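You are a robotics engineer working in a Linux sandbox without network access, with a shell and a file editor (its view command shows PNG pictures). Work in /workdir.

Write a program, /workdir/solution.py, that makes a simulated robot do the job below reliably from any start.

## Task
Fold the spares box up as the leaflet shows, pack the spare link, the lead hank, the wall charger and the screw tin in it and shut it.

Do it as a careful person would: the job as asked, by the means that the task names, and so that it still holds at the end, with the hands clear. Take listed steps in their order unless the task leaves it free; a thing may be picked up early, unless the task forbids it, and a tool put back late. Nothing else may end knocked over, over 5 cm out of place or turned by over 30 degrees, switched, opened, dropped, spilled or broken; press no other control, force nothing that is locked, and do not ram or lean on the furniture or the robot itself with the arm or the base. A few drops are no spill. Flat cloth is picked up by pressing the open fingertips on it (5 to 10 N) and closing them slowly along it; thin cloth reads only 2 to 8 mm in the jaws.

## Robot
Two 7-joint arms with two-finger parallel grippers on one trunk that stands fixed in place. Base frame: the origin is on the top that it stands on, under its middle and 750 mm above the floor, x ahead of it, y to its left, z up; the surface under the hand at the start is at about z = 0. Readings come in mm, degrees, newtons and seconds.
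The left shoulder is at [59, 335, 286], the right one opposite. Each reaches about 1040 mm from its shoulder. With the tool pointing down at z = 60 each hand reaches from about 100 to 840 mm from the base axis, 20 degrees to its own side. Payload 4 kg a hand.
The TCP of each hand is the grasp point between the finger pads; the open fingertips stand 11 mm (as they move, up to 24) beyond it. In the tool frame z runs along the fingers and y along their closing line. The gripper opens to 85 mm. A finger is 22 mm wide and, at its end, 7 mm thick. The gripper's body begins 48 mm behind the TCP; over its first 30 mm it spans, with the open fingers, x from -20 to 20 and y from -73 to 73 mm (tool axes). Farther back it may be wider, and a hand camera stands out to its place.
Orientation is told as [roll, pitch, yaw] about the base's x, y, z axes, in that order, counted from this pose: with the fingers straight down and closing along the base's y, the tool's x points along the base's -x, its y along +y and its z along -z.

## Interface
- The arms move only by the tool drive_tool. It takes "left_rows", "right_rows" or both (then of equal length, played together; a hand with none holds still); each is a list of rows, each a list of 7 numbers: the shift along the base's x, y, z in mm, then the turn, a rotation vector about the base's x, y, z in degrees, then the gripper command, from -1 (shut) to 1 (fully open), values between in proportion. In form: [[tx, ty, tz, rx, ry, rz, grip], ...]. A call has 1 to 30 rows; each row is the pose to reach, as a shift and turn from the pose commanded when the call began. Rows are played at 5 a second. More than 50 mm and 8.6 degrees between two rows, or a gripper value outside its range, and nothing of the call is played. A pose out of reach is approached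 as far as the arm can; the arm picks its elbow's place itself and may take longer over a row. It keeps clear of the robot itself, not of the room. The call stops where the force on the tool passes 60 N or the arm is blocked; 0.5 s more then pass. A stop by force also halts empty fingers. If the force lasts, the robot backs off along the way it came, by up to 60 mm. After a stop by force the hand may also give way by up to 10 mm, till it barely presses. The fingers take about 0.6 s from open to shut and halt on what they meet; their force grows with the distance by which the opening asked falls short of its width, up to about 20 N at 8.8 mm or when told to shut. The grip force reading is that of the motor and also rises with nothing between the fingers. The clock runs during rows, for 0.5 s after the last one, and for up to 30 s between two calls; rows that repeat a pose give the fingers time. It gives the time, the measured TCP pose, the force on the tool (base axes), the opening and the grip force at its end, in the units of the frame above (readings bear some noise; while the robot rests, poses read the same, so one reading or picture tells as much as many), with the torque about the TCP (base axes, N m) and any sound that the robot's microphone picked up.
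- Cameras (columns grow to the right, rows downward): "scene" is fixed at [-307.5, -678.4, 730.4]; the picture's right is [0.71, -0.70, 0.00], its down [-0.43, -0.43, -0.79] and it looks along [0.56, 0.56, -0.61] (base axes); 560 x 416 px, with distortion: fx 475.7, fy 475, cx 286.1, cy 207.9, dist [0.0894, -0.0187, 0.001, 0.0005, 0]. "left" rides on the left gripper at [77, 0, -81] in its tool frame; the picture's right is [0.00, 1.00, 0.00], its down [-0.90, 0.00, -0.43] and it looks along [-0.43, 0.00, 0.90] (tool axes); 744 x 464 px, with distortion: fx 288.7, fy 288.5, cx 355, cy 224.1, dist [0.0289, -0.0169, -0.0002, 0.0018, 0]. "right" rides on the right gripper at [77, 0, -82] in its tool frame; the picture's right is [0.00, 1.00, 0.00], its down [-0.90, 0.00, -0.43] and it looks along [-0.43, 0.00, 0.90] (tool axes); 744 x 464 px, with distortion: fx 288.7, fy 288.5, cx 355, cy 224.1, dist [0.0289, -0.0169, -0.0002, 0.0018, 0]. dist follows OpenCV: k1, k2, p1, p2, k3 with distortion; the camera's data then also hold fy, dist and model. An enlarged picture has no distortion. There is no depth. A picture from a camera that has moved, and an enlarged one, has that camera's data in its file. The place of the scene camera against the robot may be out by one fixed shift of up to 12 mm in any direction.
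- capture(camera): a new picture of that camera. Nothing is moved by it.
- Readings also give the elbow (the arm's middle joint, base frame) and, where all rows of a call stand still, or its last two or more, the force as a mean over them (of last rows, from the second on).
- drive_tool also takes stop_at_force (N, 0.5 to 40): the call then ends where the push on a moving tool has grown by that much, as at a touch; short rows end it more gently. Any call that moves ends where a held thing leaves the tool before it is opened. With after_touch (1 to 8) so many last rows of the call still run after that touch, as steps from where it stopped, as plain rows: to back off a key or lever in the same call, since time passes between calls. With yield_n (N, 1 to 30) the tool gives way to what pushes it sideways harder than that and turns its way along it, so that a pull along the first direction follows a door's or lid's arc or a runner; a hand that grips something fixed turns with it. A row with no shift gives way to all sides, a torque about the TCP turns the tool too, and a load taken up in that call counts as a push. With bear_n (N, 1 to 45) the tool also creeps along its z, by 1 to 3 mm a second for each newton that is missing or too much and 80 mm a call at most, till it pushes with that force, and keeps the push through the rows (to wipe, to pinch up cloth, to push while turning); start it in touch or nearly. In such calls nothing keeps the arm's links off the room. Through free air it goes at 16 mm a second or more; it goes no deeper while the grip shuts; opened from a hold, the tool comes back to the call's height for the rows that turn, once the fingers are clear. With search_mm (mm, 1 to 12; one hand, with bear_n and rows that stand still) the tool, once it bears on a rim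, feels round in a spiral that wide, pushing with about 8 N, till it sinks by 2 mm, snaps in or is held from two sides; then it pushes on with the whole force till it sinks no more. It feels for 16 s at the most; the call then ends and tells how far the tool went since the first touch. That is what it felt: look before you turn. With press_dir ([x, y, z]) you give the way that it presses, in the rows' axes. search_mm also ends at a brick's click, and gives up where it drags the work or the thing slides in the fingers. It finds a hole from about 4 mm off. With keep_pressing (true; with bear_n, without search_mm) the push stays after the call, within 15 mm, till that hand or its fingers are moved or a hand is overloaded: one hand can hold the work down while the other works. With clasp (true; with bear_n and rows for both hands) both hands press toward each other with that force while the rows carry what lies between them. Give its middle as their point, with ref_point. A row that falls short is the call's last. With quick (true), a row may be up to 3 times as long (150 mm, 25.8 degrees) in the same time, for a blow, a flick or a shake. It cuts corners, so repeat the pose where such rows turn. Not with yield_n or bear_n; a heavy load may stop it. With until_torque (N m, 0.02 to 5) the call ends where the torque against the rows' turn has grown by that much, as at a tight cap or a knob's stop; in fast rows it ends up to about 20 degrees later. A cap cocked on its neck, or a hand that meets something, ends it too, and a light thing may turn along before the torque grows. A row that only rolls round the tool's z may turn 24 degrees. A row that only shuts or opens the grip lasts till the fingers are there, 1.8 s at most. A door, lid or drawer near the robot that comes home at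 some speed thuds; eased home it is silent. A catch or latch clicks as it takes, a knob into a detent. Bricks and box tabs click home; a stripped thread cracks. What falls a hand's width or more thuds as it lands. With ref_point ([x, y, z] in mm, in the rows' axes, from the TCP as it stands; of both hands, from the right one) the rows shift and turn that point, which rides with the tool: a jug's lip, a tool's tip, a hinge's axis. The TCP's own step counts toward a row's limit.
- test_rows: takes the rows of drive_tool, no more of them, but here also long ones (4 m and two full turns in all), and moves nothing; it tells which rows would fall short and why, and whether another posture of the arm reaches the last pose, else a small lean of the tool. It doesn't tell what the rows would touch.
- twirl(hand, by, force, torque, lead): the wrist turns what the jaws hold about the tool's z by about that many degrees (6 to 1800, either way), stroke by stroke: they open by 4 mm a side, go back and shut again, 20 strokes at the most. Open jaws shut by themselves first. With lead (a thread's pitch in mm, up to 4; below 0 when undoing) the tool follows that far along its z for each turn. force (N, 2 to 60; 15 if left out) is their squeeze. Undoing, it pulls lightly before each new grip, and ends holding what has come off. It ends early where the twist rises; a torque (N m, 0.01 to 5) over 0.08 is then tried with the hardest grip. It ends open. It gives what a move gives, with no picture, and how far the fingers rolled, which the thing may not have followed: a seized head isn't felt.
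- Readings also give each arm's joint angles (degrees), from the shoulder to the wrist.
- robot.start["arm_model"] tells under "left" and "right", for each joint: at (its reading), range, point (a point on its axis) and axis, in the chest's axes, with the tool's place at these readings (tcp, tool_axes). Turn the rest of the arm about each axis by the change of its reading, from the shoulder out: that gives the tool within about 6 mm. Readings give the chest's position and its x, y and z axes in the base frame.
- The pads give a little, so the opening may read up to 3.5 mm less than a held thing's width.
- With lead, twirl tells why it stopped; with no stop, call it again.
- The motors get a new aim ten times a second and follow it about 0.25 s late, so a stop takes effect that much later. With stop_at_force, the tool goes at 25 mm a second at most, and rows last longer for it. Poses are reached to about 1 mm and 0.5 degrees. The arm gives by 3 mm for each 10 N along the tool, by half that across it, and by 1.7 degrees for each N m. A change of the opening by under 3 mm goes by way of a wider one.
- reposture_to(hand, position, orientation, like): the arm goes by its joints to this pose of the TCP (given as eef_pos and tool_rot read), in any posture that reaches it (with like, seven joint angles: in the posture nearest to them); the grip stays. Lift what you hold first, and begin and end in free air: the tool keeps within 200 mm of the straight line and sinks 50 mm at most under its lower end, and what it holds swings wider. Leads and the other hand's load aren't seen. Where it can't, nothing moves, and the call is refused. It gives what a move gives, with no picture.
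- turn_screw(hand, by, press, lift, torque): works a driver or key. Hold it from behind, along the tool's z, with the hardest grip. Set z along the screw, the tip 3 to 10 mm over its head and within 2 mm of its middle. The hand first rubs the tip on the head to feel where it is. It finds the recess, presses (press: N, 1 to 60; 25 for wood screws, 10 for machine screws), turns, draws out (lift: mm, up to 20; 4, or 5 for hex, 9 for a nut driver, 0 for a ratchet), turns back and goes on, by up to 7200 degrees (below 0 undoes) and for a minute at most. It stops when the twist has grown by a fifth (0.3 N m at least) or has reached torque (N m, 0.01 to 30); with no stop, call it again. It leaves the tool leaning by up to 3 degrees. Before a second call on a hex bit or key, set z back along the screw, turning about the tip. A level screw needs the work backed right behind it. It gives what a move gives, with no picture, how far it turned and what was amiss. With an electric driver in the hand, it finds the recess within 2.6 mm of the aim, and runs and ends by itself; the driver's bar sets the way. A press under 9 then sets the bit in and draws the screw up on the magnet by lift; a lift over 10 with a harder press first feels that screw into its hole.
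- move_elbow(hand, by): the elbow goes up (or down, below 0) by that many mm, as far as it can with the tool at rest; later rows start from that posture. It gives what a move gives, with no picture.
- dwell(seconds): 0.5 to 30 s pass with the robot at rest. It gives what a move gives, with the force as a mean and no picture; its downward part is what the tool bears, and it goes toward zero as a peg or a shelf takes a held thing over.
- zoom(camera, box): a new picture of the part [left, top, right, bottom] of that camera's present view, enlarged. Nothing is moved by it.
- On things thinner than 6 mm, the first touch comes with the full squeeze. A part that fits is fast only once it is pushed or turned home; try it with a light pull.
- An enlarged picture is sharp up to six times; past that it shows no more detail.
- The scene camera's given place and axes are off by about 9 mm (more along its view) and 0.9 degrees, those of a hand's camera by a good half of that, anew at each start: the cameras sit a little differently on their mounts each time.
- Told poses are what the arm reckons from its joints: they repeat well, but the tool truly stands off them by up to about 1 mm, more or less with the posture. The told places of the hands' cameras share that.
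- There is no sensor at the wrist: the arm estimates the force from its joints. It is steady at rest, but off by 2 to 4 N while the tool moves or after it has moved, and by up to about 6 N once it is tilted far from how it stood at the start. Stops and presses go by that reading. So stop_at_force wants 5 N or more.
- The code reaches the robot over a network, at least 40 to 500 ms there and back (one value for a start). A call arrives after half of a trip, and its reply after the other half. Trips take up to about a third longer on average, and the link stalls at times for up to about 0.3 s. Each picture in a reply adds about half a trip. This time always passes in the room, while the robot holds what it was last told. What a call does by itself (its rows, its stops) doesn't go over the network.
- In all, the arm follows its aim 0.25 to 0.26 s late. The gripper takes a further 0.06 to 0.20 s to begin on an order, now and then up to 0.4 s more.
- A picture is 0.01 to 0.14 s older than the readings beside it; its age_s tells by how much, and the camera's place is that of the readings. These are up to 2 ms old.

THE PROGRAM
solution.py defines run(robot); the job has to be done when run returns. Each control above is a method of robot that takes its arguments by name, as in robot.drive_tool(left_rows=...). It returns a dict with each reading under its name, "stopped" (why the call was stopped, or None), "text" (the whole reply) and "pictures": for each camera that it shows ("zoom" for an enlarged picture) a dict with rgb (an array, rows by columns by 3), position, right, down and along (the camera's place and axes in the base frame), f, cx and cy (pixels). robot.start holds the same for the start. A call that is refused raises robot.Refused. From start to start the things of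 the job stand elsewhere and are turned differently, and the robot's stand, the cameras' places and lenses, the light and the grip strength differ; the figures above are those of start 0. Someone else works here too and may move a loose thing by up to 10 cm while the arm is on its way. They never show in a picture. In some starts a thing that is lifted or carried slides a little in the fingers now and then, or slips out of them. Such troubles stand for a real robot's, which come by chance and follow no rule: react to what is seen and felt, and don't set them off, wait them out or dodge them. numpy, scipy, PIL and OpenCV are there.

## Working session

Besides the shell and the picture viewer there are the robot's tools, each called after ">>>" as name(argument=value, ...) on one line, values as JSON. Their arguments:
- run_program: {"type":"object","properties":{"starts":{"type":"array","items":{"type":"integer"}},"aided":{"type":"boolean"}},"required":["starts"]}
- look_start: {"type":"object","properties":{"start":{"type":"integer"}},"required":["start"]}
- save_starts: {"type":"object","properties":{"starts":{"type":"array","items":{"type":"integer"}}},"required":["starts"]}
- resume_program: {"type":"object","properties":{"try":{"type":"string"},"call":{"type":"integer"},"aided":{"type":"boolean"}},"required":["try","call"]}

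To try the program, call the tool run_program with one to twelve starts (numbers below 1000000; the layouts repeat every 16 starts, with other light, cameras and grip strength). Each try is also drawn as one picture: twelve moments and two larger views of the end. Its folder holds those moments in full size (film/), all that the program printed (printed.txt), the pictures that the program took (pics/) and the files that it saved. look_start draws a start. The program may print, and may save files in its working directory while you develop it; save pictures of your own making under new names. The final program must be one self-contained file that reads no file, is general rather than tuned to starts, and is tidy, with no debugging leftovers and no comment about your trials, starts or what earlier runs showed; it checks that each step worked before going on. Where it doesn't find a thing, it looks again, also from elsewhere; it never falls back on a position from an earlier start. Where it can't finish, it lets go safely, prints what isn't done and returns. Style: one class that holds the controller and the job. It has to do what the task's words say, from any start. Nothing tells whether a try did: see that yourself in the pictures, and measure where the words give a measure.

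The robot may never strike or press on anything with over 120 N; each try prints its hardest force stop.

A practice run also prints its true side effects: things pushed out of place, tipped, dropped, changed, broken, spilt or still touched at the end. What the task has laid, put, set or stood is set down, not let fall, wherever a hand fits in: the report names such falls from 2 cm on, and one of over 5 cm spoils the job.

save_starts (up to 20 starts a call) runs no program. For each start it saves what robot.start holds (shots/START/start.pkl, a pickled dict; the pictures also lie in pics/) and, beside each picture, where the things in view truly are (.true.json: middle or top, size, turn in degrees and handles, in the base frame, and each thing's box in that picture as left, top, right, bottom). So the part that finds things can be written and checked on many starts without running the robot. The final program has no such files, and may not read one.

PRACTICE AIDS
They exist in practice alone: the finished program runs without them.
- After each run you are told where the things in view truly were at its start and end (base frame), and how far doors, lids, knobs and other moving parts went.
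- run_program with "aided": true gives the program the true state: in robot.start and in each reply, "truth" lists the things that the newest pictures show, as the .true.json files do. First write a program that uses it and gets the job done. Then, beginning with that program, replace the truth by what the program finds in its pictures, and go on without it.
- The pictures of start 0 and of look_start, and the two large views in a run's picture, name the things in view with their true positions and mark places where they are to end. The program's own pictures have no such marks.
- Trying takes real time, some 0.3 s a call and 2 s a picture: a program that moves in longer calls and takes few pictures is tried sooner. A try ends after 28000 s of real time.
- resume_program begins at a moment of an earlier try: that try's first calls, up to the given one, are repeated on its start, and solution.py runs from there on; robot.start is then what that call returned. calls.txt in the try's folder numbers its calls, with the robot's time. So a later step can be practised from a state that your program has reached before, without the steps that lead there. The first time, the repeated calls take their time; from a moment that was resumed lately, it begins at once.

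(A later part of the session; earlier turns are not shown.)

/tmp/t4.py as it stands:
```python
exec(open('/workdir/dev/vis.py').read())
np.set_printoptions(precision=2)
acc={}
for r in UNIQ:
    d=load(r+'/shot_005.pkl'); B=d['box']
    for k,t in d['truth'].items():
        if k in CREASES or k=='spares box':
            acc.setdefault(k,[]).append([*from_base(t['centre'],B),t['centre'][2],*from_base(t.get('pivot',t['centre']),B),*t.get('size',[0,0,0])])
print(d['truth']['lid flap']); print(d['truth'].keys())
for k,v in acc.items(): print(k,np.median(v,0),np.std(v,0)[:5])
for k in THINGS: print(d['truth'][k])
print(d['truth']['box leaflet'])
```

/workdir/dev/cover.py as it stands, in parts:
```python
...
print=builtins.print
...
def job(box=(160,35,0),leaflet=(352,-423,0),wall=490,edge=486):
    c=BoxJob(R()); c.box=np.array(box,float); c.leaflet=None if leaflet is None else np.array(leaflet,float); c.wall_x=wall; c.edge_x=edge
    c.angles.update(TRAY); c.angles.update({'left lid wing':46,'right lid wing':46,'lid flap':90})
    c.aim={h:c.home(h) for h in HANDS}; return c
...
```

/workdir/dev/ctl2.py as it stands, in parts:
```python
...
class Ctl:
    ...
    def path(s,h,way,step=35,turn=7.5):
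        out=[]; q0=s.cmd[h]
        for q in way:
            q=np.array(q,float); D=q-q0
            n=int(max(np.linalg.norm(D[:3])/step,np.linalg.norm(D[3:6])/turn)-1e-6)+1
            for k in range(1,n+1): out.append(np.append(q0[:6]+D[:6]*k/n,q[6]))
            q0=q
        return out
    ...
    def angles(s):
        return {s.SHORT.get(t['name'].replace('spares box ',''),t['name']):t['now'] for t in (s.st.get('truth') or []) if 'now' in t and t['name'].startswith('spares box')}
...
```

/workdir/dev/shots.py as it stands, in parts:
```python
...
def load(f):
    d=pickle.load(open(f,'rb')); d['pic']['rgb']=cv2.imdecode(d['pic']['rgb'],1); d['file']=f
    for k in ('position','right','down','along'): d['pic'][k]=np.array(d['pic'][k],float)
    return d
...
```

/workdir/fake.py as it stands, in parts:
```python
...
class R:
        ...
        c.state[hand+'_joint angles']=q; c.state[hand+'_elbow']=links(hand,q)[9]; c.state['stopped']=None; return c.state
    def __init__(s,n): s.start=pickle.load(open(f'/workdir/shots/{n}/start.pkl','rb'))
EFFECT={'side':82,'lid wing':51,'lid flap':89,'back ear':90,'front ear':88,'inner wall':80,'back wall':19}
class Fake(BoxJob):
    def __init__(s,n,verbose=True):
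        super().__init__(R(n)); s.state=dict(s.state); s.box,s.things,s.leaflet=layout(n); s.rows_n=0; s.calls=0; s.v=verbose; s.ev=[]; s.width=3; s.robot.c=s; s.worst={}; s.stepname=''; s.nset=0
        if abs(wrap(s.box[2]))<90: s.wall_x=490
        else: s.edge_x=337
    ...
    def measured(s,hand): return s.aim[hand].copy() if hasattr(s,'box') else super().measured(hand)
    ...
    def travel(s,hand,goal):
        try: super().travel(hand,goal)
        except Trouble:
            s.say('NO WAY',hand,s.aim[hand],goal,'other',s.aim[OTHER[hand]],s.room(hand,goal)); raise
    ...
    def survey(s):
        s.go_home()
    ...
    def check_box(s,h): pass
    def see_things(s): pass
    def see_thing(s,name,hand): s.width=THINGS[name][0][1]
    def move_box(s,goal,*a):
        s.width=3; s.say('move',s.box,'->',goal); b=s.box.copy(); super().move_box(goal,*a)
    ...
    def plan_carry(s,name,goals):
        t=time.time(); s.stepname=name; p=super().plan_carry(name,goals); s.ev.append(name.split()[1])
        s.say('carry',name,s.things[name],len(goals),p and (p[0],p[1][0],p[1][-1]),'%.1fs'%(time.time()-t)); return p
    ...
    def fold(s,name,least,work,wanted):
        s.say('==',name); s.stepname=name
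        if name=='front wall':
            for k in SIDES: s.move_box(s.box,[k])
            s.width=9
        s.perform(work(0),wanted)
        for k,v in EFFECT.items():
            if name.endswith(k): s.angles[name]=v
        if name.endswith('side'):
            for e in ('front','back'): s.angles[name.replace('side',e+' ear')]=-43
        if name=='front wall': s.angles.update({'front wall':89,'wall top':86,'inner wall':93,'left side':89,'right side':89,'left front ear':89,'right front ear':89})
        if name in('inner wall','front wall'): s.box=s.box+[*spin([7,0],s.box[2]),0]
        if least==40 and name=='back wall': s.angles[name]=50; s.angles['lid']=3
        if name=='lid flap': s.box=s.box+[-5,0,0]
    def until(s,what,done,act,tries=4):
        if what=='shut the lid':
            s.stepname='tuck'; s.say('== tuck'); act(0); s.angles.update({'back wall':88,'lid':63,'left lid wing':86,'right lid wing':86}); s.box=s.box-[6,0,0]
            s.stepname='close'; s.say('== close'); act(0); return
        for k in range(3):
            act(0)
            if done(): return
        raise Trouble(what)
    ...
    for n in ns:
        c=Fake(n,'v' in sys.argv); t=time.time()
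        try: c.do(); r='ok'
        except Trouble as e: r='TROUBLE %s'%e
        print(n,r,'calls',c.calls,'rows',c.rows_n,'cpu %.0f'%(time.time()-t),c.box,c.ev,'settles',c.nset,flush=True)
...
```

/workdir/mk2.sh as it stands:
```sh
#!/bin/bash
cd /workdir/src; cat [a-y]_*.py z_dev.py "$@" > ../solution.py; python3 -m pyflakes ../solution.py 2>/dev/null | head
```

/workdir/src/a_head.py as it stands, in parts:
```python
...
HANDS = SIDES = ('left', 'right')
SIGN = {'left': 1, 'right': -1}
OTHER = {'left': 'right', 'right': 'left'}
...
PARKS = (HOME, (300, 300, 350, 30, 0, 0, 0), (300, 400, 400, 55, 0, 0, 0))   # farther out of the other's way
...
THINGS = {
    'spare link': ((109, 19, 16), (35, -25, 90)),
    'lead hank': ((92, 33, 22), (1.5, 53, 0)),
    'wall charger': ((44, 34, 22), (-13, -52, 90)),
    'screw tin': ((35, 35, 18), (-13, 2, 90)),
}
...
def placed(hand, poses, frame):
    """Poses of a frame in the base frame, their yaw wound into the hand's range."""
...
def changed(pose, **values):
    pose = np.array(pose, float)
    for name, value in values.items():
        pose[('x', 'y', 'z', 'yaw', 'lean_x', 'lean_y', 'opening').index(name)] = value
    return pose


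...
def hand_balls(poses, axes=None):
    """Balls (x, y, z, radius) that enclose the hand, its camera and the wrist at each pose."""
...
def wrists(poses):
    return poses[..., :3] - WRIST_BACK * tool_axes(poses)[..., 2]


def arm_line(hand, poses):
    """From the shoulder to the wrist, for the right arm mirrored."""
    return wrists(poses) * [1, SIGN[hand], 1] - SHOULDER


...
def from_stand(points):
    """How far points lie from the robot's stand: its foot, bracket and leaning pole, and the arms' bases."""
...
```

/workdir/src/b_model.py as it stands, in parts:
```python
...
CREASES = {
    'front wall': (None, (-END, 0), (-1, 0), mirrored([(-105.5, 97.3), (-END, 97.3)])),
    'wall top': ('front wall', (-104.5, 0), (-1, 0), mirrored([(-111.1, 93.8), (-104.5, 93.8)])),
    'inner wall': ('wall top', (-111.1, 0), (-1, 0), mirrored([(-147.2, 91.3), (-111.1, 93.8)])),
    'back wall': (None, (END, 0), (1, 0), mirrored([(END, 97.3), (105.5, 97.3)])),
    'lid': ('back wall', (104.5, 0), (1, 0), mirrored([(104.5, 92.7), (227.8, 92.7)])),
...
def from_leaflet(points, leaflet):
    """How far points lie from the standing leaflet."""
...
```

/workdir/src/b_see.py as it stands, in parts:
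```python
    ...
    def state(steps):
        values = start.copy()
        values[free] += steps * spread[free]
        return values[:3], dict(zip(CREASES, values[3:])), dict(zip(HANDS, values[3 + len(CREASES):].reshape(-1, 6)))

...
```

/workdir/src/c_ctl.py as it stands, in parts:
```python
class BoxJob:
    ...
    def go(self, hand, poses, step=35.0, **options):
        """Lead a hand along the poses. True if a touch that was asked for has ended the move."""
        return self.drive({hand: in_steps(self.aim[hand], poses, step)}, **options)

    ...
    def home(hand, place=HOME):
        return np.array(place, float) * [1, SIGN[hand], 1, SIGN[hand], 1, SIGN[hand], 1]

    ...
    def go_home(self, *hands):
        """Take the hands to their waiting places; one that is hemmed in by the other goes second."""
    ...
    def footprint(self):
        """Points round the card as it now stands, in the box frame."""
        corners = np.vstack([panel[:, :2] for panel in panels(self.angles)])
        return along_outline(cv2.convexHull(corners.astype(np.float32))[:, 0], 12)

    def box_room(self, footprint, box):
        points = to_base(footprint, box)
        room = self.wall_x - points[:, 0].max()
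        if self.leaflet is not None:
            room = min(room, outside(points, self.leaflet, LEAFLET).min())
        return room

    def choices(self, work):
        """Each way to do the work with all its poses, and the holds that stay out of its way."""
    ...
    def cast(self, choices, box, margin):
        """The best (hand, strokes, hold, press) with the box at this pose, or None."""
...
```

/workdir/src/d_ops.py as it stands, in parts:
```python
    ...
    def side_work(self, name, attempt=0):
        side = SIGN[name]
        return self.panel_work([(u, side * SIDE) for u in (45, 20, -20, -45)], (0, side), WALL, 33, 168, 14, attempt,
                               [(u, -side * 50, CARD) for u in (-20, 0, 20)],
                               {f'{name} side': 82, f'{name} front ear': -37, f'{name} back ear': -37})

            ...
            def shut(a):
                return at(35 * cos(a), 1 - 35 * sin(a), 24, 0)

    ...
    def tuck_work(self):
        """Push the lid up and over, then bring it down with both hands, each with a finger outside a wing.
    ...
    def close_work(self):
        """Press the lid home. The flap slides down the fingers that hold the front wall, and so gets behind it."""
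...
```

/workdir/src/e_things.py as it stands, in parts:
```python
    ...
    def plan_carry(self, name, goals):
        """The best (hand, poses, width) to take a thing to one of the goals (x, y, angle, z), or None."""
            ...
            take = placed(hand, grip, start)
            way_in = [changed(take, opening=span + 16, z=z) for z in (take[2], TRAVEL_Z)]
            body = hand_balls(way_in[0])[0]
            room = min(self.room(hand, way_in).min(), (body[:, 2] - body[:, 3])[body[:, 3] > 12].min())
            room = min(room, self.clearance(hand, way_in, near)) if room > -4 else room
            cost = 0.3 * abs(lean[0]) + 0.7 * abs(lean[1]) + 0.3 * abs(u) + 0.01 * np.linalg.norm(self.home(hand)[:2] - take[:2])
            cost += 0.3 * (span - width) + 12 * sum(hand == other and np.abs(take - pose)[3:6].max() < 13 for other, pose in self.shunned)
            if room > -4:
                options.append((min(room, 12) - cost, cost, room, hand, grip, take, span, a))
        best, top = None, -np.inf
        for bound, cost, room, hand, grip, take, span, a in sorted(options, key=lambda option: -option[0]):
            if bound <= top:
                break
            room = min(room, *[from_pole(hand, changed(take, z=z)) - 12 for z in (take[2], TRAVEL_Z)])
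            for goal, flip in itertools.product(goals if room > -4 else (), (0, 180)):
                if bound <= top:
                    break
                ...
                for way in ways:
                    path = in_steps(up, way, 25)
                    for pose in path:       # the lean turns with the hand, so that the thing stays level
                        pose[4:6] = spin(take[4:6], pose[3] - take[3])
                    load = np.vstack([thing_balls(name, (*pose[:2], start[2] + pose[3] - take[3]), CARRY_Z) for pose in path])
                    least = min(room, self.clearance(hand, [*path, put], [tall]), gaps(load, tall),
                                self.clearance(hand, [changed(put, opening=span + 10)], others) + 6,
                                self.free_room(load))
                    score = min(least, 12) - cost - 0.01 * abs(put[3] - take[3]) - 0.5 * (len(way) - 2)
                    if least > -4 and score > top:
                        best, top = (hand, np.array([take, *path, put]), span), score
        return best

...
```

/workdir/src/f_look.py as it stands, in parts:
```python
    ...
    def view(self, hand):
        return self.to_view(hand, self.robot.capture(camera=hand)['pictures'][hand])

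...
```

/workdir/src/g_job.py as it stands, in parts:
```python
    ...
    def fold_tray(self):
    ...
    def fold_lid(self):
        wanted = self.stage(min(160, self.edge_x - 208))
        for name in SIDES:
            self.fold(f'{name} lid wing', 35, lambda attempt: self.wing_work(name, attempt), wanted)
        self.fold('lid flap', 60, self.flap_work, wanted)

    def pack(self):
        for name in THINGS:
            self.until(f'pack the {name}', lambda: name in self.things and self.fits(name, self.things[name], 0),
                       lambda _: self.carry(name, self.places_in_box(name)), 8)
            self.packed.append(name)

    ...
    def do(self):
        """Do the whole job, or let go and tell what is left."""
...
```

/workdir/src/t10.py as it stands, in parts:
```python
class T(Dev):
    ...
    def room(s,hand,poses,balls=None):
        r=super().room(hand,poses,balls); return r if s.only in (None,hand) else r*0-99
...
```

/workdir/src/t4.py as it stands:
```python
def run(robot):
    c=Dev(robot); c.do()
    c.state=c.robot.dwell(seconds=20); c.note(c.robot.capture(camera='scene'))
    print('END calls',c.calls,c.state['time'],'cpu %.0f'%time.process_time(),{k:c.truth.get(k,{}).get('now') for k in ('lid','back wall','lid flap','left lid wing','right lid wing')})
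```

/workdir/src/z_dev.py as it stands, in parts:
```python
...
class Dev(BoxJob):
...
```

```bash
cd /workdir; python3 - <<'EOF'
p='src/e_things.py'; s=open(p).read()
s=s.replace("options.append((min(room, 12) - cost,","options.append((2 * min(room, 12) - cost,")
s=s.replace("score = min(least, 12) - cost","score = 2 * min(least, 12) - cost")
open(p,'w').write(s)
p='fake.py'; s=open(p).read()
s=s.replace("    def see_things(s): pass\n    def see_thing(s,name,hand): s.width=THINGS[name][0][1]\n","""    def view(s,hand): return None
    def carry(s,name,goals):
        S.seek_thing=lambda v,n,m,h: s.things[n].copy()
        super().carry(name,goals)
        p=s.plan; s.things[name]=np.array([*min(s.goals,key=lambda g:np.hypot(*(np.array(g[:2])-p[1][-1][:2])))[:3]])
""")
s=s.replace("p=super().plan_carry(name,goals); s.ev.append(name.split()[1])","p=super().plan_carry(name,goals); s.ev.append(name.split()[1]+('' if p else '!')); s.plan=p; s.goals=goals; s.width=p[2] if p else 3")
s=s.replace("if least==40 and name=='back wall': s.angles[name]=50; s.angles['lid']=3","if least==29 and name=='back wall': s.angles[name]=37; s.angles['lid']=2")
s=s.replace("s.angles[name.replace('side',e+' ear')]=-43","s.angles[name.replace('side',e+' ear')]=-37").replace("'lid wing':51","'lid wing':46")
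s=s.replace("s.angles.update({'back wall':88,'lid':63,","s.angles.update({'back wall':88,'lid':72,")
s=s.replace("    def __init__(s,n): s.start=","    def dwell(s,seconds): return s.c.state\n    def __init__(s,n): s.start=")
s=s.replace("        c=Fake(n,'v' in sys.argv); t=time.time()","""        c=Fake(n%16,'v' in sys.argv); t=time.time()
        if n>=16:
            g=np.random.default_rng(n); c.wall_x+=g.uniform(-6,4); c.leaflet=c.leaflet+g.normal(0,1,3)*[3,4,1.5]; c.box=c.box+g.normal(0,1,3)*[1,1,.3]""")
s=s.replace("try: c.do(); r='ok'","try: c.survey(); c.fold_tray(); c.fold_lid(); c.pack(); c.shut(); r='ok'")
s=s.replace("r='TROUBLE %s'%e","r='TROUBLE %s at %s'%(e,c.stepname)")
open(p,'w').write(s)
EOF
./mk2.sh t4.py; (timeout 550 python3 fake.py 1 v > /tmp/c1.txt 2>&1 &  timeout 550 python3 fake.py 17 33 49 65 > /tmp/c2.txt 2>&1; wait); cat /tmp/c1.txt /tmp/c2.txt | cut -c1-220
```

```text
    == right side
    cast right [  20.  -112.1   30.4    0.     0.    -4.8   60. ] [-20.   50.   27.1   0.    0.    0.    0. ] None 1.0s
    == left side
    move [194.5  44.3  -0.2] -> [212.  65.  -8.]
    cast left [ 45.  112.1  30.4   0.    0.    4.8  60. ] [  0.  -50.   27.1   0.    0.    0.    0. ] None 1.8s
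    == left back ear
    cast left [ 89.  117.9  32.  180.    0.    3.   36. ] [-25.  -45.   27.1   0.    0.    0.    0. ] None 2.4s
    == left front ear
    cast left [-83.8 113.3  27.3   0.   14.   -9.   36. ] [ 28.3 -48.3  26.7  45.    8.   -8.    0. ] None 2.2s
    == right back ear
    move [212.  65.  -8.] -> [222.  85.   0.]
    cast right [  92.5 -114.4   28.8  180.     9.     6.    36. ] [ 0.  45.  27.1  0.   0.   0.   0. ] None 2.4s
    == right front ear
    cast right [ -85.6 -114.4   28.8  180.     9.     6.    36. ] [ 28.3  48.3  26.7 180.    8.    8.    0. ] None 2.2s
    == inner wall
    cast left [-124.   -10.    30.4  270.    -4.8    0.    60. ] [ 24.6 -31.6  25.3 270.   16.  -16.    0. ] None 3.7s
    == front wall
    move [229.  85.   0.] -> [229.  85.   0.]
    move [229.  85.   0.] -> [229.  85.   0.]
    move [229.  85.   0.] -> [222.  45.   0.]
    cast left [-88.1  34.   39.7 270.   -4.8   0.   68. ] [ 21.3  -3.3  26.7 180.    8.   -8.    0. ] [-66.6 -75.8  64.4  90.    0.  -14.    0. ] 5.0s
    == left lid wing
    cast left [160.   97.7  30.4   0.    0.    4.8  60. ] [165.  -53.4  26.9 315.    0.   -8.    0. ] None 0.4s
    == right lid wing
    move [229.  45.   0.] -> [160.  95.   0.]
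    cast right [176.  -97.7  30.4   0.    0.   -4.8  60. ] [185.   50.   27.1 225.    0.    0.    0. ] None 0.6s
    == lid flap
    cast left [234.9  30.   30.4 -90.    4.8   0.   60. ] [156.7 -53.3  26.7   0.   -8.   -8.    0. ] None 1.3s
    carry spare link [  9. 217.  17.] 1 ('right', array([  9. , 217. ,  28.3,  17. ,   0. ,   0. ,  19. ]), array([190. ,  70. ,  30.3, -90. ,   0. ,   0. ,  19. ])) 0.9s
    carry lead hank [254. 259.  26.] 1 ('left', array([256.5, 253.9,  30.7,  26. ,   6.1, -12.6,  33. ]), array([156.5, 142.3,  32.7,   0. ,   0. , -14. ,  33. ])) 2.1s
    carry wall charger [  68. -147.  -50.] 1 ('left', array([  68. , -147. ,   28.8,  130. ,    0. ,    0. ,   34. ]), array([142. ,  43. ,  30.8,  90. ,   0. ,   0. ,  34. ])) 1.4s
    carry screw tin [ 149. -161.  -74.] 1 ('left', array([ 148. , -164.9,   28.3,   76. ,   -2.4,   -9.7,   35. ]), array([142. ,  93. ,  30.3,  90. ,   0. , -10. ,  35. ])) 6.5s
    == back wall
    cast left [228.6 -30.   66.1 -90.   -0.   -0.   30. ] [-58.  -86.6  63.3   0.   16.  -16.    0. ] None 1.2s
    == back wall
    cast left [244.3   0.   40.6   0.    0.    0.    0. ] [-61.3 -58.3  64.7  45.    8.   -8.    0. ] None 0.4s
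    == tuck
1 TROUBLE there is no room to work on the box at tuck calls 323 rows 1049 cpu 43 [155.  95.   0.] ['move', 'move', 'move', 'move', 'link', 'hank', 'charger', 'tin'] settles 102
       lim 0 front wall left [134.  79. 240. 270.  -5.   0.   0.] [134.  79. 140. 270.  -5.   0.  68.] [  79.   -2.    0.  122.    6.   59. -172.] [  80.    9.    1.  134.    8.   36. -175.]
17 TROUBLE there is no room to work on the box at tuck calls 325 rows 1050 cpu 43 [155.   92.8   0. ] ['move', 'move', 'move', 'move', 'link', 'hank', 'charger', 'tin'] settles 104
       lim 0 inner wall left [147.  73.  38. 270.  14.   0.  60.] [ 27.  41. -43. 132.  34.  26. 175.]
33 TROUBLE there is no room to work on the box at tuck calls 323 rows 1053 cpu 36 [155.   97.4   0. ] ['move', 'move', 'move', 'move', 'link', 'hank', 'charger', 'tin'] settles 102
       lim 0 inner wall left [128.  77.  29. 270.   9.   0.  60.] [ 44.  36. -28. 137.  28.  16. 175.]
49 TROUBLE there is no room to work on the box at tuck calls 322 rows 1053 cpu 38 [155.  96.   0.] ['move', 'move', 'move', 'move', 'link', 'hank', 'charger', 'tin'] settles 101
       lim 0 inner wall left [145.  76.  38. 270.  14.   0.  60.] [ 27.  41. -43. 133.  34.  26. 175.]
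65 TROUBLE there is no room to work on the box at left side calls 21 rows 72 cpu 9 [193.9  43.6  -0.1] [] settles 7
```

```bash
cd /workdir; cat > dev/stagemap.py <<'EOF'
import sys; sys.path.insert(0,'/workdir/dev')
from cover import *
c=job(leaflet=(338,-303,358),wall=484,edge=480)
which=sys.argv[1]
if which=='tuck':
    c.angles.update({'back wall':37,'lid':2}); work=c.tuck_work()
elif which=='close':
    c.angles.update({'back wall':88,'lid':72,'left lid wing':86,'right lid wing':86}); work=c.close_work()
elif which=='side':
    c.angles=dict.fromkeys(CREASES,0.); c.angles.update({'right side':82,'right front ear':-37,'right back ear':-37}); work=c.side_work('left')
ch=c.choices(work); fp=c.footprint()
def best(box):
    if c.box_room(fp,box)<4: return ' ## '
    t=min([c.room(h,placed(h,np.vstack(s),box)).min() for h,s in work.together.items()],default=99)
    if t<1: return 't%3d'%max(t,-99)
    for m in (10,6,3,1):
        if t>=m and c.cast(ch,box,m): return '%3d '%m
    return '  . '
for a in map(int,sys.argv[2:]):
    print('angle',a); xs=range(130,330,15); print('    ',*['%4d'%x for x in xs])
    for y in range(160,-1,-15): print('%4d'%y,*[best(np.array([x,y,a],float)) for x in xs],flush=True)
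EOF
(timeout 550 python3 dev/stagemap.py tuck -24 -16 -8 0 8 16 24 > /tmp/c1.txt 2>&1 &  timeout 550 python3 dev/stagemap.py side -16 -8 0 8 > /tmp/c2.txt 2>&1; wait); cat /tmp/c1.txt /tmp/c2.txt | cut -c1-220
```

```text
angle -24
      130  145  160  175  190  205  220  235  250  265  280  295  310  325
 160 t-53 t-41 t-28 t-16 t -6 t -7 t -8 t-10 t-11 t-12  ##   ##   ##   ## 
 145 t-49 t-37 t-25 t-12 t -3 t -4 t -6 t -7 t -8 t -9  ##   ##   ##   ## 
 130 t-44 t-32 t-20 t -8 t  0 t -2 t -3 t -4 t -6 t -7  ##   ##   ##   ## 
 115 t-37 t-26 t-15 t -3   .  t  0 t -1 t -2 t -3 t -4  ##   ##   ##   ## 
 100 t-31 t-20 t -8   .    .    .    .  t  0 t -1 t -2  ##   ##   ##   ## 
  85 t-23 t-12 t -1   .    .    .    .    .  t  0 t  0  ##   ##   ##   ## 
  70  ##   ##   ##   ##   ##   ##   ##   ##   ##   ##   ##   ##   ##   ## 
  55  ##   ##   ##   ##   ##   ##   ##   ##   ##   ##   ##   ##   ##   ## 
  40  ##   ##   ##   ##   ##   ##   ##   ##   ##   ##   ##   ##   ##   ## 
  25  ##   ##   ##   ##   ##   ##   ##   ##   ##   ##   ##   ##   ##   ## 
  10  ##   ##   ##   ##   ##   ##   ##   ##   ##   ##   ##   ##   ##   ## 
angle -16
      130  145  160  175  190  205  220  235  250  265  280  295  310  325
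 160 t-69 t-57 t-45 t-33 t-20 t -7 t -2 t -3 t -4 t -5  ##   ##   ##   ## 
 145 t-65 t-54 t-42 t-30 t-17 t -4 t  0 t -1 t -2 t -3  ##   ##   ##   ## 
 130 t-61 t-49 t-38 t-26 t-13 t -1   .    .  t  0 t  0  ##   ##   ##   ## 
 115 t-55 t-44 t-33 t-21 t -9   .    .    .    .    .   ##   ##   ##   ## 
 100 t-48 t-38 t-27 t-15 t -3   .    .    .    .    .   ##   ##   ##   ## 
  85 t-40 t-30 t-20 t -9   .    .    .    .    .    .   ##   ##   ##   ## 
  70 t-32 t-22 t-12 t -1   .    .    .    .    .    .   ##   ##   ##   ## 
  55  ##   ##   ##   ##   ##   ##   ##   ##   ##   ##   ##   ##   ##   ## 
  40  ##   ##   ##   ##   ##   ##   ##   ##   ##   ##   ##   ##   ##   ## 
  25  ##   ##   ##   ##   ##   ##   ##   ##   ##   ##   ##   ##   ##   ## 
  10  ##   ##   ##   ##   ##   ##   ##   ##   ##   ##   ##   ##   ##   ## 
angle -8
      130  145  160  175  190  205  220  235  250  265  280  295  310  325
 160 t-85 t-74 t-62 t-50 t-38 t-25 t-12 t  0   .  t  0  ##   ##   ##   ## 
 145 t-82 t-71 t-59 t-47 t-35 t-22 t-10   .    .    .   ##   ##   ##   ## 
 130 t-77 t-66 t-55 t-44 t-32 t-19 t -6   .    .    .   ##   ##   ##   ## 
 115 t-71 t-61 t-50 t-39 t-27 t-15 t -2   .    .    .   ##   ##   ##   ## 
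 100 t-65 t-55 t-44 t-33 t-22 t-10   .    .    .    .   ##   ##   ##   ## 
  85 t-57 t-47 t-37 t-27 t-15 t -4   .    .    .    .   ##   ##   ##   ## 
  70 t-48 t-39 t-30 t-19 t -8   .    .    .    .    .   ##   ##   ##   ## 
  55 t-39 t-30 t-21 t-11 t -1   .    .    .    .    .   ##   ##   ##   ## 
  40  ##   ##   ##   ##   ##   ##   ##   ##   ##   ##   ##   ##   ##   ## 
  25  ##   ##   ##   ##   ##   ##   ##   ##   ##   ##   ##   ##   ##   ## 
  10  ##   ##   ##   ##   ##   ##   ##   ##   ##   ##   ##   ##   ##   ## 
angle 0
      130  145  160  175  190  205  220  235  250  265  280  295  310  325
 160 t-99 t-89 t-78 t-67 t-55 t-43 t-30 t-17 t -4   .    .   ##   ##   ## 
 145 t-96 t-86 t-76 t-64 t-53 t-40 t-28 t-15 t -2   .    .   ##   ##   ## 
 130 t-92 t-82 t-72 t-61 t-49 t-37 t-25 t-12 t  0   .    .   ##   ##   ## 
 115 t-86 t-77 t-67 t-56 t-45 t-33 t-21 t -8   .    .    .   ##   ##   ## 
 100 t-79 t-70 t-61 t-50 t-39 t-28 t-16 t -4   .    .    .   ##   ##   ## 
  85 t-71 t-63 t-53 t-43 t-33 t-22 t-10   .    .    .    .   ##   ##   ## 
  70 t-63 t-54 t-45 t-36 t-25 t-15 t -3   .    .    .    .   ##   ##   ## 
  55 t-53 t-45 t-37 t-27 t-17 t -7   .    .    .    .  t -4  ##   ##   ## 
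  40 t-43 t-36 t-27 t-18 t -9 t  0   .    .  t  0 t -4 t -8  ##   ##   ## 
  25  ##   ##   ##   ##   ##    .  t -4 t -9 t-14 t-18 t-22  ##   ##   ## 
  10  ##   ##   ##   ##   ##   ##   ##   ##   ##   ##   ##   ##   ##   ## 
angle 8
      130  145  160  175  190  205  220  235  250  265  280  295  310  325
 160 t-99 t-99 t-94 t-83 t-72 t-60 t-48 t-35 t-22 t -9  ##   ##   ##   ## 
 145 t-99 t-99 t-91 t-80 t-69 t-58 t-46 t-33 t-20 t -7  ##   ##   ##   ## 
 130 t-99 t-96 t-87 t-77 t-66 t-54 t-42 t-30 t-17 t -5  ##   ##   ##   ## 
 115 t-99 t-91 t-81 t-72 t-61 t-50 t-38 t-26 t-14 t -1  ##   ##   ##   ## 
 100 t-91 t-84 t-75 t-65 t-55 t-44 t-33 t-21 t -9   .   ##   ##   ##   ## 
  85 t-83 t-76 t-67 t-58 t-48 t-38 t-27 t-15 t -4   .   ##   ##   ##   ## 
  70 t-74 t-67 t-59 t-50 t-41 t-31 t-20 t -9   .    .   ##   ##   ##   ## 
  55 t-64 t-57 t-50 t-41 t-32 t-23 t-12 t -2   .  t -3  ##   ##   ##   ## 
  40 t-54 t-47 t-40 t-32 t-23 t-14 t -4   .    .  t -9  ##   ##   ##   ## 
  25 t-42 t-36 t-30 t-22 t-14 t -5   .  t -4 t -9 t-17  ##   ##   ##   ## 
  10  ##   ##   ##   ##   ##   ##   ##   ##   ##   ##   ##   ##   ##   ## 
angle 16
      130  145  160  175  190  205  220  235  250  265  280  295  310  325
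 160 t-99 t-99 t-99 t-97 t-87 t-76 t-64 t-52 t-40 t-27  ##   ##   ##   ## 
 145 t-99 t-99 t-99 t-95 t-84 t-73 t-62 t-50 t-38 t-25  ##   ##   ##   ## 
 130 t-99 t-99 t-99 t-90 t-80 t-70 t-59 t-47 t-35 t-22  ##   ##   ##   ## 
 115 t-99 t-99 t-93 t-85 t-75 t-65 t-54 t-42 t-31 t-18  ##   ##   ##   ## 
 100 t-99 t-94 t-86 t-78 t-69 t-59 t-48 t-37 t-26 t-14  ##   ##   ##   ## 
  85 t-91 t-85 t-78 t-70 t-62 t-52 t-42 t-31 t-20 t -8  ##   ##   ##   ## 
  70 t-82 t-76 t-69 t-62 t-53 t-44 t-34 t-24 t-13 t -2  ##   ##   ##   ## 
  55 t-71 t-66 t-60 t-52 t-44 t-36 t-26 t-16 t -5 t-11  ##   ##   ##   ## 
  40 t-60 t-55 t-49 t-42 t-35 t-26 t-17 t -7 t-11 t-18  ##   ##   ##   ## 
  25 t-49 t-44 t-38 t-32 t-24 t-16 t -8 t -3 t-13 t-26  ##   ##   ##   ## 
  10 t-37 t-32 t-27 t-21 t-14 t -6  ##   ##   ##   ##   ##   ##   ##   ## 
angle 24
      130  145  160  175  190  205  220  235  250  265  280  295  310  325
 160 t-99 t-99 t-99 t-99 t-99 t-90 t-80 t-68 t-56 t-44  ##   ##   ##   ## 
 145 t-99 t-99 t-99 t-99 t-97 t-87 t-77 t-66 t-54 t-42  ##   ##   ##   ## 
 130 t-99 t-99 t-99 t-99 t-93 t-83 t-73 t-62 t-50 t-38  ##   ##   ##   ## 
 115 t-99 t-99 t-99 t-95 t-87 t-77 t-67 t-57 t-46 t-34  ##   ##   ##   ## 
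 100 t-99 t-99 t-94 t-87 t-80 t-71 t-61 t-51 t-40 t-29  ##   ##   ##   ## 
  85 t-95 t-91 t-85 t-79 t-71 t-63 t-54 t-44 t-33 t-22  ##   ##   ##   ## 
  70 t-85 t-81 t-76 t-70 t-63 t-54 t-46 t-36 t-26 t-15  ##   ##   ##   ## 
  55 t-74 t-70 t-65 t-60 t-53 t-45 t-37 t-28 t-18 t -9  ##   ##   ##   ## 
  40 t-62 t-59 t-54 t-49 t-43 t-35 t-27 t-18 t-17 t-21  ##   ##   ##   ## 
  25 t-50 t-47 t-43 t-38 t-32 t-25 t-17 t-14 t-25  ##   ##   ##   ##   ## 
  10 t-38 t-35 t-31 t-26 t-20 t-14  ##   ##   ##   ##   ##   ##   ##   ## 
angle -16
      130  145  160  175  190  205  220  235  250  265  280  295  310  325
 160   .    .    .    .    .    .   ##   ##   ##   ##   ##   ##   ##   ## 
 145   .    .    .    .    .    .   ##   ##   ##   ##   ##   ##   ##   ## 
 130   .    .    .    .    .    .   ##   ##   ##   ##   ##   ##   ##   ## 
 115   .    .    .    .    .    .   ##   ##   ##   ##   ##   ##   ##   ## 
 100   .    .    .    .    .    6   ##   ##   ##   ##   ##   ##   ##   ## 
  85  ##   ##   ##   ##   ##   10   ##   ##   ##   ##   ##   ##   ##   ## 
  70  ##   ##   ##   ##   ##   ##   ##   ##   ##   ##   ##   ##   ##   ## 
  55  ##   ##   ##   ##   ##   ##   ##   ##   ##   ##   ##   ##   ##   ## 
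  40  ##   ##   ##   ##   ##   ##   ##   ##   ##   ##   ##   ##   ##   ## 
  25  ##   ##   ##   ##   ##   ##   ##   ##   ##   ##   ##   ##   ##   ## 
  10  ##   ##   ##   ##   ##   ##   ##   ##   ##   ##   ##   ##   ##   ## 
angle -8
      130  145  160  175  190  205  220  235  250  265  280  295  310  325
 160   .    .    .    .    .    .   ##   ##   ##   ##   ##   ##   ##   ## 
 145   .    .    .    .    .    .   ##   ##   ##   ##   ##   ##   ##   ## 
 130   .    .    .    .    .    .   ##   ##   ##   ##   ##   ##   ##   ## 
 115   .    .    .    .    .    .   ##   ##   ##   ##   ##   ##   ##   ## 
 100   .    .    .    .    .    .   ##   ##   ##   ##   ##   ##   ##   ## 
  85   .    .    .    .    .    .   ##   ##   ##   ##   ##   ##   ##   ## 
  70   .    .    .    .    .    .   ##   ##   ##   ##   ##   ##   ##   ## 
  55  ##   ##   ##   ##   ##   ##   ##   ##   ##   ##   ##   ##   ##   ## 
  40  ##   ##   ##   ##   ##   ##   ##   ##   ##   ##   ##   ##   ##   ## 
  25  ##   ##   ##   ##   ##   ##   ##   ##   ##   ##   ##   ##   ##   ## 
  10  ##   ##   ##   ##   ##   ##   ##   ##   ##   ##   ##   ##   ##   ## 
angle 0
      130  145  160  175  190  205  220  235  250  265  280  295  310  325
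 160   .    .    .    .    .    .    .   ##   ##   ##   ##   ##   ##   ## 
 145   .    .    .    .    .    .    .   ##   ##   ##   ##   ##   ##   ## 
 130   .    .    .    .    .    .    .   ##   ##   ##   ##   ##   ##   ## 
 115   .    .    .    .    .    .    .   ##   ##   ##   ##   ##   ##   ## 
 100   .    .    .    .    .    .    .   ##   ##   ##   ##   ##   ##   ## 
  85   .    .    .    .    .    .    .   ##   ##   ##   ##   ##   ##   ## 
  70   .    .    .    .    .    .    .   ##   ##   ##   ##   ##   ##   ## 
  55   .    .    .    .    .    .    .   ##   ##   ##   ##   ##   ##   ## 
  40  ##   ##   ##   ##   ##   ##   ##   ##   ##   ##   ##   ##   ##   ## 
  25  ##   ##   ##   ##   ##   ##   ##   ##   ##   ##   ##   ##   ##   ## 
  10  ##   ##   ##   ##   ##   ##   ##   ##   ##   ##   ##   ##   ##   ## 
angle 8
      130  145  160  175  190  205  220  235  250  265  280  295  310  325
 160   .    .    .    .    .    .   ##   ##   ##   ##   ##   ##   ##   ## 
 145   .    .    .    .    .    .   ##   ##   ##   ##   ##   ##   ##   ## 
 130   .    .    .    .    .    .   ##   ##   ##   ##   ##   ##   ##   ## 
 115   .    .    .    .    .    .   ##   ##   ##   ##   ##   ##   ##   ## 
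 100   .    .    .    .    .    .   ##   ##   ##   ##   ##   ##   ##   ## 
  85   .    .    .    .    .    .   ##   ##   ##   ##   ##   ##   ##   ## 
  70   .    .    .    .    .    .   ##   ##   ##   ##   ##   ##   ##   ## 
  55   .    .    .    .    .    .   ##   ##   ##   ##   ##   ##   ##   ## 
  40   .    .    .    .    .    .   ##   ##   ##   ##   ##   ##   ##   ## 
  25  ##   ##   ##   ##   ##   ##   ##   ##   ##   ##   ##   ##   ##   ## 
  10  ##   ##   ##   ##   ##   ##   ##   ##   ##   ##   ##   ##   ##   ## 
```

```bash
cd /workdir; cat > /tmp/d1.py <<'EOF'
import sys; sys.path.insert(0,'/workdir/dev')
from cover import *
c=job(leaflet=(338,-303,358),wall=484,edge=480)
c.angles.update({'back wall':37,'lid':2}); work=c.tuck_work()
ch=c.choices(work)
def parts(hand,poses):
    poses=np.atleast_2d(poses); b=hand_balls(poses); line=arm_line(hand,poses); span=np.linalg.norm(line,axis=1)
    yaw = SIGN[hand] * poses[:, 3] - np.degrees(np.arctan2(line[:, 1], line[:, 0]))
    return 'stand %.0f wall %.0f leaf %.0f span %.0f yaw %.0f %.0f'%((from_stand(b)-4-b[...,3]).min(),(c.wall_x-b[...,0]-b[...,3]).min(),(from_leaflet(b,c.leaflet)-b[...,3]).min(),span.min()-248,yaw.min(),yaw.max())
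for box in ([220,45,0],[235,60,0],[215,65,-8],[200,90,-16]):
  box=np.array(box,float); print('box',box)
  for costs, strokes, poses, holds, hold_balls, apart, presses in ch:
    for hand in HANDS:
        path=placed(hand,poses,box); print(' ',hand,strokes[0][0],parts(hand,path))
        for h,a in zip(holds,apart):
            held=placed(OTHER[hand],h,box); own=(SIGN[hand] * wrists(path)[:, 1]).min() - SIGN[hand] * wrists(held)[1] - 40
            if own>-20: print('      hold',h,'apart %.0f own %.0f'%(a,own),parts(OTHER[hand],held))
  for h in HANDS: print('  together',h,parts(h,placed(h,np.vstack(work.together[h]),box)))
EOF
python3 /tmp/d1.py
```

```text
box [220.  45.   0.]
  left [220.5  78.8  70.8   0.   -0.   -0.   63.5] stand 160 wall -18 leaf 135 span 114 yaw 28 53
      hold [-70.6 -60.   65.    0.   -6.    0.    0. ] apart 71 own 69 stand 19 wall 282 leaf 117 span 84 yaw 80 80
      hold [-70.6 -76.   65.    0.   -6.    0.    0. ] apart 85 own 85 stand 21 wall 282 leaf 109 span 69 yaw 79 79
  right [220.5  78.8  70.8   0.   -0.   -0.   63.5] stand 160 wall -18 leaf 135 span 292 yaw 37 57
  left [220.5 -78.8  70.8   0.    0.    0.   63.5] stand 150 wall -18 leaf -15 span 224 yaw 31 51
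  right [220.5 -78.8  70.8   0.    0.    0.   63.5] stand 150 wall -18 leaf -15 span 167 yaw 38 63
      hold [-70.6  60.   65.    0.   -6.    0.    0. ] apart 71 own 69 stand 67 wall 282 leaf 187 span -0 yaw 76 76
      hold [-70.6  76.   65.    0.   -6.    0.    0. ] apart 85 own 85 stand 75 wall 282 leaf 199 span -15 yaw 75 75
  together left stand 121 wall 75 leaf 155 span 9 yaw 44 65
  together right stand 97 wall 75 leaf 14 span 66 yaw 56 79
box [235.  60.   0.]
  left [220.5  78.8  70.8   0.   -0.   -0.   63.5] stand 162 wall -33 leaf 150 span 119 yaw 26 49
      hold [-70.6 -60.   65.    0.   -6.    0.    0. ] apart 71 own 69 stand 20 wall 267 leaf 115 span 101 yaw 78 78
      hold [-70.6 -76.   65.    0.   -6.    0.    0. ] apart 85 own 85 stand 20 wall 267 leaf 105 span 86 yaw 77 77
  right [220.5  78.8  70.8   0.   -0.   -0.   63.5] stand 162 wall -33 leaf 150 span 312 yaw 37 56
  left [220.5 -78.8  70.8   0.    0.    0.   63.5] stand 160 wall -33 leaf 1 span 224 yaw 29 48
  right [220.5 -78.8  70.8   0.    0.    0.   63.5] stand 160 wall -33 leaf 1 span 187 yaw 38 63
      hold [-70.6  60.   65.    0.   -6.    0.    0. ] apart 71 own 69 stand 85 wall 267 leaf 189 span -10 yaw 71 71
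      hold [-70.6  76.   65.    0.   -6.    0.    0. ] apart 85 own 85 stand 88 wall 267 leaf 202 span -24 yaw 70 70
  together left stand 118 wall 60 leaf 168 span 12 yaw 40 60
  together right stand 108 wall 60 leaf 22 span 86 yaw 55 78
box [215.  65.  -8.]
  left [220.5  78.8  70.8   0.   -0.   -0.   63.5] stand 160 wall -22 leaf 138 span 120 yaw 22 44
      hold [-70.6 -60.   65.    0.   -6.    0.    0. ] apart 71 own 35 stand 14 wall 295 leaf 142 span 115 yaw 91 91
      hold [-70.6 -76.   65.    0.   -6.    0.    0. ] apart 85 own 51 stand 7 wall 297 leaf 135 span 100 yaw 91 91
  right [220.5  78.8  70.8   0.   -0.   -0.   63.5] stand 160 wall -22 leaf 138 span 293 yaw 45 64
  left [220.5 -78.8  70.8   0.    0.    0.   63.5] stand 124 wall 0 leaf -18 span 215 yaw 25 44
  right [220.5 -78.8  70.8   0.    0.    0.   63.5] stand 124 wall 0 leaf -18 span 156 yaw 46 74
      hold [-70.6  60.   65.    0.   -6.    0.    0. ] apart 71 own 101 stand 79 wall 278 leaf 212 span -29 yaw 64 64
      hold [-70.6  76.   65.    0.   -6.    0.    0. ] apart 85 own 117 stand 64 wall 276 leaf 223 span -42 yaw 62 62
  together left stand 107 wall 68 leaf 165 span 12 yaw 34 53
  together right stand 86 wall 96 leaf 29 span 65 yaw 67 92
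box [200.  90. -16.]
  left [220.5  78.8  70.8   0.   -0.   -0.   63.5] stand 143 wall -10 leaf 130 span 114 yaw 15 36
      hold [-70.6 -60.   65.    0.   -6.    0.    0. ] apart 71 own -1 stand 15 wall 317 leaf 179 span 153 yaw 102 102
      hold [-70.6 -76.   65.    0.   -6.    0.    0. ] apart 85 own 15 stand 10 wall 321 leaf 172 span 138 yaw 103 103
  right [220.5  78.8  70.8   0.   -0.   -0.   63.5] stand 143 wall -10 leaf 130 span 291 yaw 54 73
  left [220.5 -78.8  70.8   0.    0.    0.   63.5] stand 90 wall 33 leaf -25 span 194 yaw 20 39
  right [220.5 -78.8  70.8   0.    0.    0.   63.5] stand 90 wall 33 leaf -25 span 143 yaw 57 86
      hold [-70.6  60.   65.    0.   -6.    0.    0. ] apart 71 own 130 stand 38 wall 284 leaf 247 span -62 yaw 54 54
      hold [-70.6  76.   65.    0.   -6.    0.    0. ] apart 85 own 145 stand 24 wall 279 leaf 257 span -73 yaw 50 50
  together left stand 87 wall 72 leaf 182 span 8 yaw 24 43
  together right stand 58 wall 129 leaf 59 span 70 yaw 81 109
```

```bash
cd /workdir; python3 -c "
import pickle
M=pickle.load(open('/workdir/shots/2/start.pkl','rb'))['arm_model']; print(M['left']['range'], M['right']['range'])"
cat > src/t10b.py <<'EOF'
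def run(robot):
    c=Dev(robot); c.verbose=False; c.wall_x=490
    for h in HANDS: c.go(h,[changed(c.aim[h],z=max(c.aim[h][2],330))])
    c.go_home(); c.travel('right',c.home('right',PARKS[1]))
    for p in ([270,110,60,0,0,5,60],[330,130,80,0,-22,0,60],[200,70,70,0,-6,0,0],[240,120,50,180,0,0,40],[190,60,50,270,0,0,60]):
        p=np.array(p,float); c.travel('left',p)
        line=arm_line('left',p); d=-line[:2]/np.linalg.norm(line[:2])
        for k in range(30):
            q=c.aim['left'].copy(); q[:2]+=4*d
            if np.linalg.norm(arm_line('left',q))>262: q[:2]+=8*d
            try: c.go('left',[q])
            except Trouble as e:
                print('RES',p,'span',np.linalg.norm(arm_line('left',q)),np.linalg.norm(arm_line('left',c.aim['left'])),c.state['left_joint angles'],[l for l in c.state['text'].splitlines() if 'short' in l]); break
            print(np.linalg.norm(arm_line('left',q)).round(),c.state['left_joint angles'],(c.measured('left')-q)[:6])
        c.go('left',[p])
EOF
./mk2.sh t10b.py
```

```text
[[-175.0, 175.0], [-126.0, 126.0], [-175.0, 175.0], [2.0, 145.0], [-175.0, 175.0], [-117.0, 117.0], [-175.0, 175.0]] [[-175.0, 175.0], [-126.0, 126.0], [-175.0, 175.0], [2.0, 145.0], [-175.0, 175.0], [-117.0, 117.0], [-175.0, 175.0]]
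```

>>> run_program(starts=[0])

```text
start 0: the program crashed; ended at 119 s after 67 calls; force stops 0; side effects: none; picture: runs/078_start0/film.png
truly, at the start (base frame, mm): spares box middle [169.0, -8.0, 2.0], turned -86.0 degrees; spare link middle [83.0, 185.0, 8.0], turned 21.0 degrees; spares box inside top [171.0, -8.0, 3.0], turned -86.0 degrees; lead hank middle [213.0, 215.0, 11.0], turned -23.0 degrees; wall charger middle [30.0, -215.0, 11.0], turned -66.0 degrees; box leaflet middle [352.0, -424.0, 133.0], turned -91.0 degrees; spares box right lid wing middle [344.0, -103.0, 2.0], turned to 0.0 degrees (shut 90.0, open 0.0); spares box left lid wing middle [331.0, 109.0, 2.0], turned to 0.0 degrees (shut 90.0, open 0.0); spares box right back ear middle [261.0, -118.0, 2.0], turned to 0.0 degrees (shut 90.0, open 0.0); spares box lid flap middle [411.0, 7.0, 2.0], turned to 0.0 degrees (shut 90.0, open 0.0); spares box lid middle [335.0, 3.0, 2.0], turned to -0.0 degrees (shut 90.0, open 0.0); spares box left back ear middle [246.0, 113.0, 2.0], turned to 0.0 degrees (shut 90.0, open 0.0); spares box right side middle [176.0, -123.0, 2.0], turned to 0.0 degrees (shut 90.0, open 0.0); spares box back wall middle [255.0, -2.0, 2.0], turned to -0.0 degrees (shut 90.0, open 0.0); spares box left side middle [162.0, 107.0, 2.0], turned to 0.0 degrees (shut 90.0, open 0.0); spares box right front ear middle [90.0, -129.0, 2.0], turned to 0.0 degrees (shut 90.0, open 0.0)
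truly, at the end (base frame, mm): spares box middle [169.0, -8.0, 2.0], turned -86.0 degrees; spare link middle [83.0, 185.0, 8.0], turned 21.0 degrees; spares box inside top [171.0, -8.0, 3.0], turned -86.0 degrees; lead hank middle [213.0, 215.0, 11.0], turned -23.0 degrees; wall charger middle [30.0, -215.0, 11.0], turned -66.0 degrees; screw tin middle [110.0, -235.0, 9.0], turned -73.0 degrees; spares box left back ear middle [246.0, 113.0, 2.0], turned to 0.0 degrees (shut 90.0, open 0.0); spares box left side middle [162.0, 107.0, 2.0], turned to 0.0 degrees (shut 90.0, open 0.0); spares box left lid wing middle [331.0, 109.0, 2.0], turned to 0.0 degrees (shut 90.0, open 0.0); spares box back wall middle [255.0, -2.0, 2.0], turned to -0.0 degrees (shut 90.0, open 0.0); spares box lid middle [335.0, 3.0, 2.0], turned to -0.0 degrees (shut 90.0, open 0.0); spares box lid flap middle [411.0, 7.0, 2.0], turned to 0.0 degrees (shut 90.0, open 0.0); spares box front wall middle [83.0, -13.0, 2.0], turned to -0.0 degrees (shut 90.0, open 0.0); spares box wall top middle [61.0, -15.0, 2.0], turned to -0.0 degrees (shut 90.0, open 0.0); spares box right back ear middle [261.0, -118.0, 2.0], turned to 0.0 degrees (shut 90.0, open 0.0); spares box right lid wing middle [344.0, -103.0, 2.0], turned to 0.0 degrees (shut 90.0, open 0.0)
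truly, parts that move: spares box right lid wing turns from 90 (shut) to 0 (open) degrees: 0 at the start, 0 to 0 on the way, 0 at the end; spares box left lid wing turns from 90 (shut) to 0 (open) degrees: 0 at the start, 0 to 0 on the way, 0 at the end; spares box right back ear turns from 90 (shut) to 0 (open) degrees: 0 at the start, 0 to 0 on the way, 0 at the end; spares box lid flap turns from 90 (shut) to 0 (open) degrees: 0 at the start, 0 to 0 on the way, 0 at the end; spares box lid turns from 90 (shut) to 0 (open) degrees: -0 at the start, -0 to -0 on the way, -0 at the end; spares box left back ear turns from 90 (shut) to 0 (open) degrees: 0 at the start, 0 to 0 on the way, 0 at the end; spares box right side turns from 90 (shut) to 0 (open) degrees: 0 at the start, 0 to 0 on the way, 0 at the end; spares box back wall turns from 90 (shut) to 0 (open) degrees: -0 at the start, -0 to -0 on the way, -0 at the end
Traceback (most recent call last):
  File "solution.py", line 1755, in run
    c.go('left',[p])
    ~~~~^^^^^^^^^^^^
  File "solution.py", line 1672, in go
    try: return super().go(hand,poses,step,**o)
                ~~~~~~~~~~^^^^^^^^^^^^^^^^^^^^^
  File "solution.py", line 696, in go
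    return self.drive({hand: in_steps(self.aim[hand], poses, step)}, **options)
           ~~~~~~~~~~^^^^^^^^^^^^^^^^^^^^^^^^^^^^^^^^^^^^^^^^^^^^^^^^^^^^^^^^^^
  File "solution.py", line 1685, in drive
    if len(paths)==1: return super().drive(paths,**o)
                             ~~~~~~~~~~~~~^^^^^^^^^^^
  File "solution.py", line 721, in drive
    raise Trouble(stopped)
<run_path>.Trouble: stopped in row 2 (left hand): the arm was blocked (upper arm on something outside); the commanded pose is now the measured one
```

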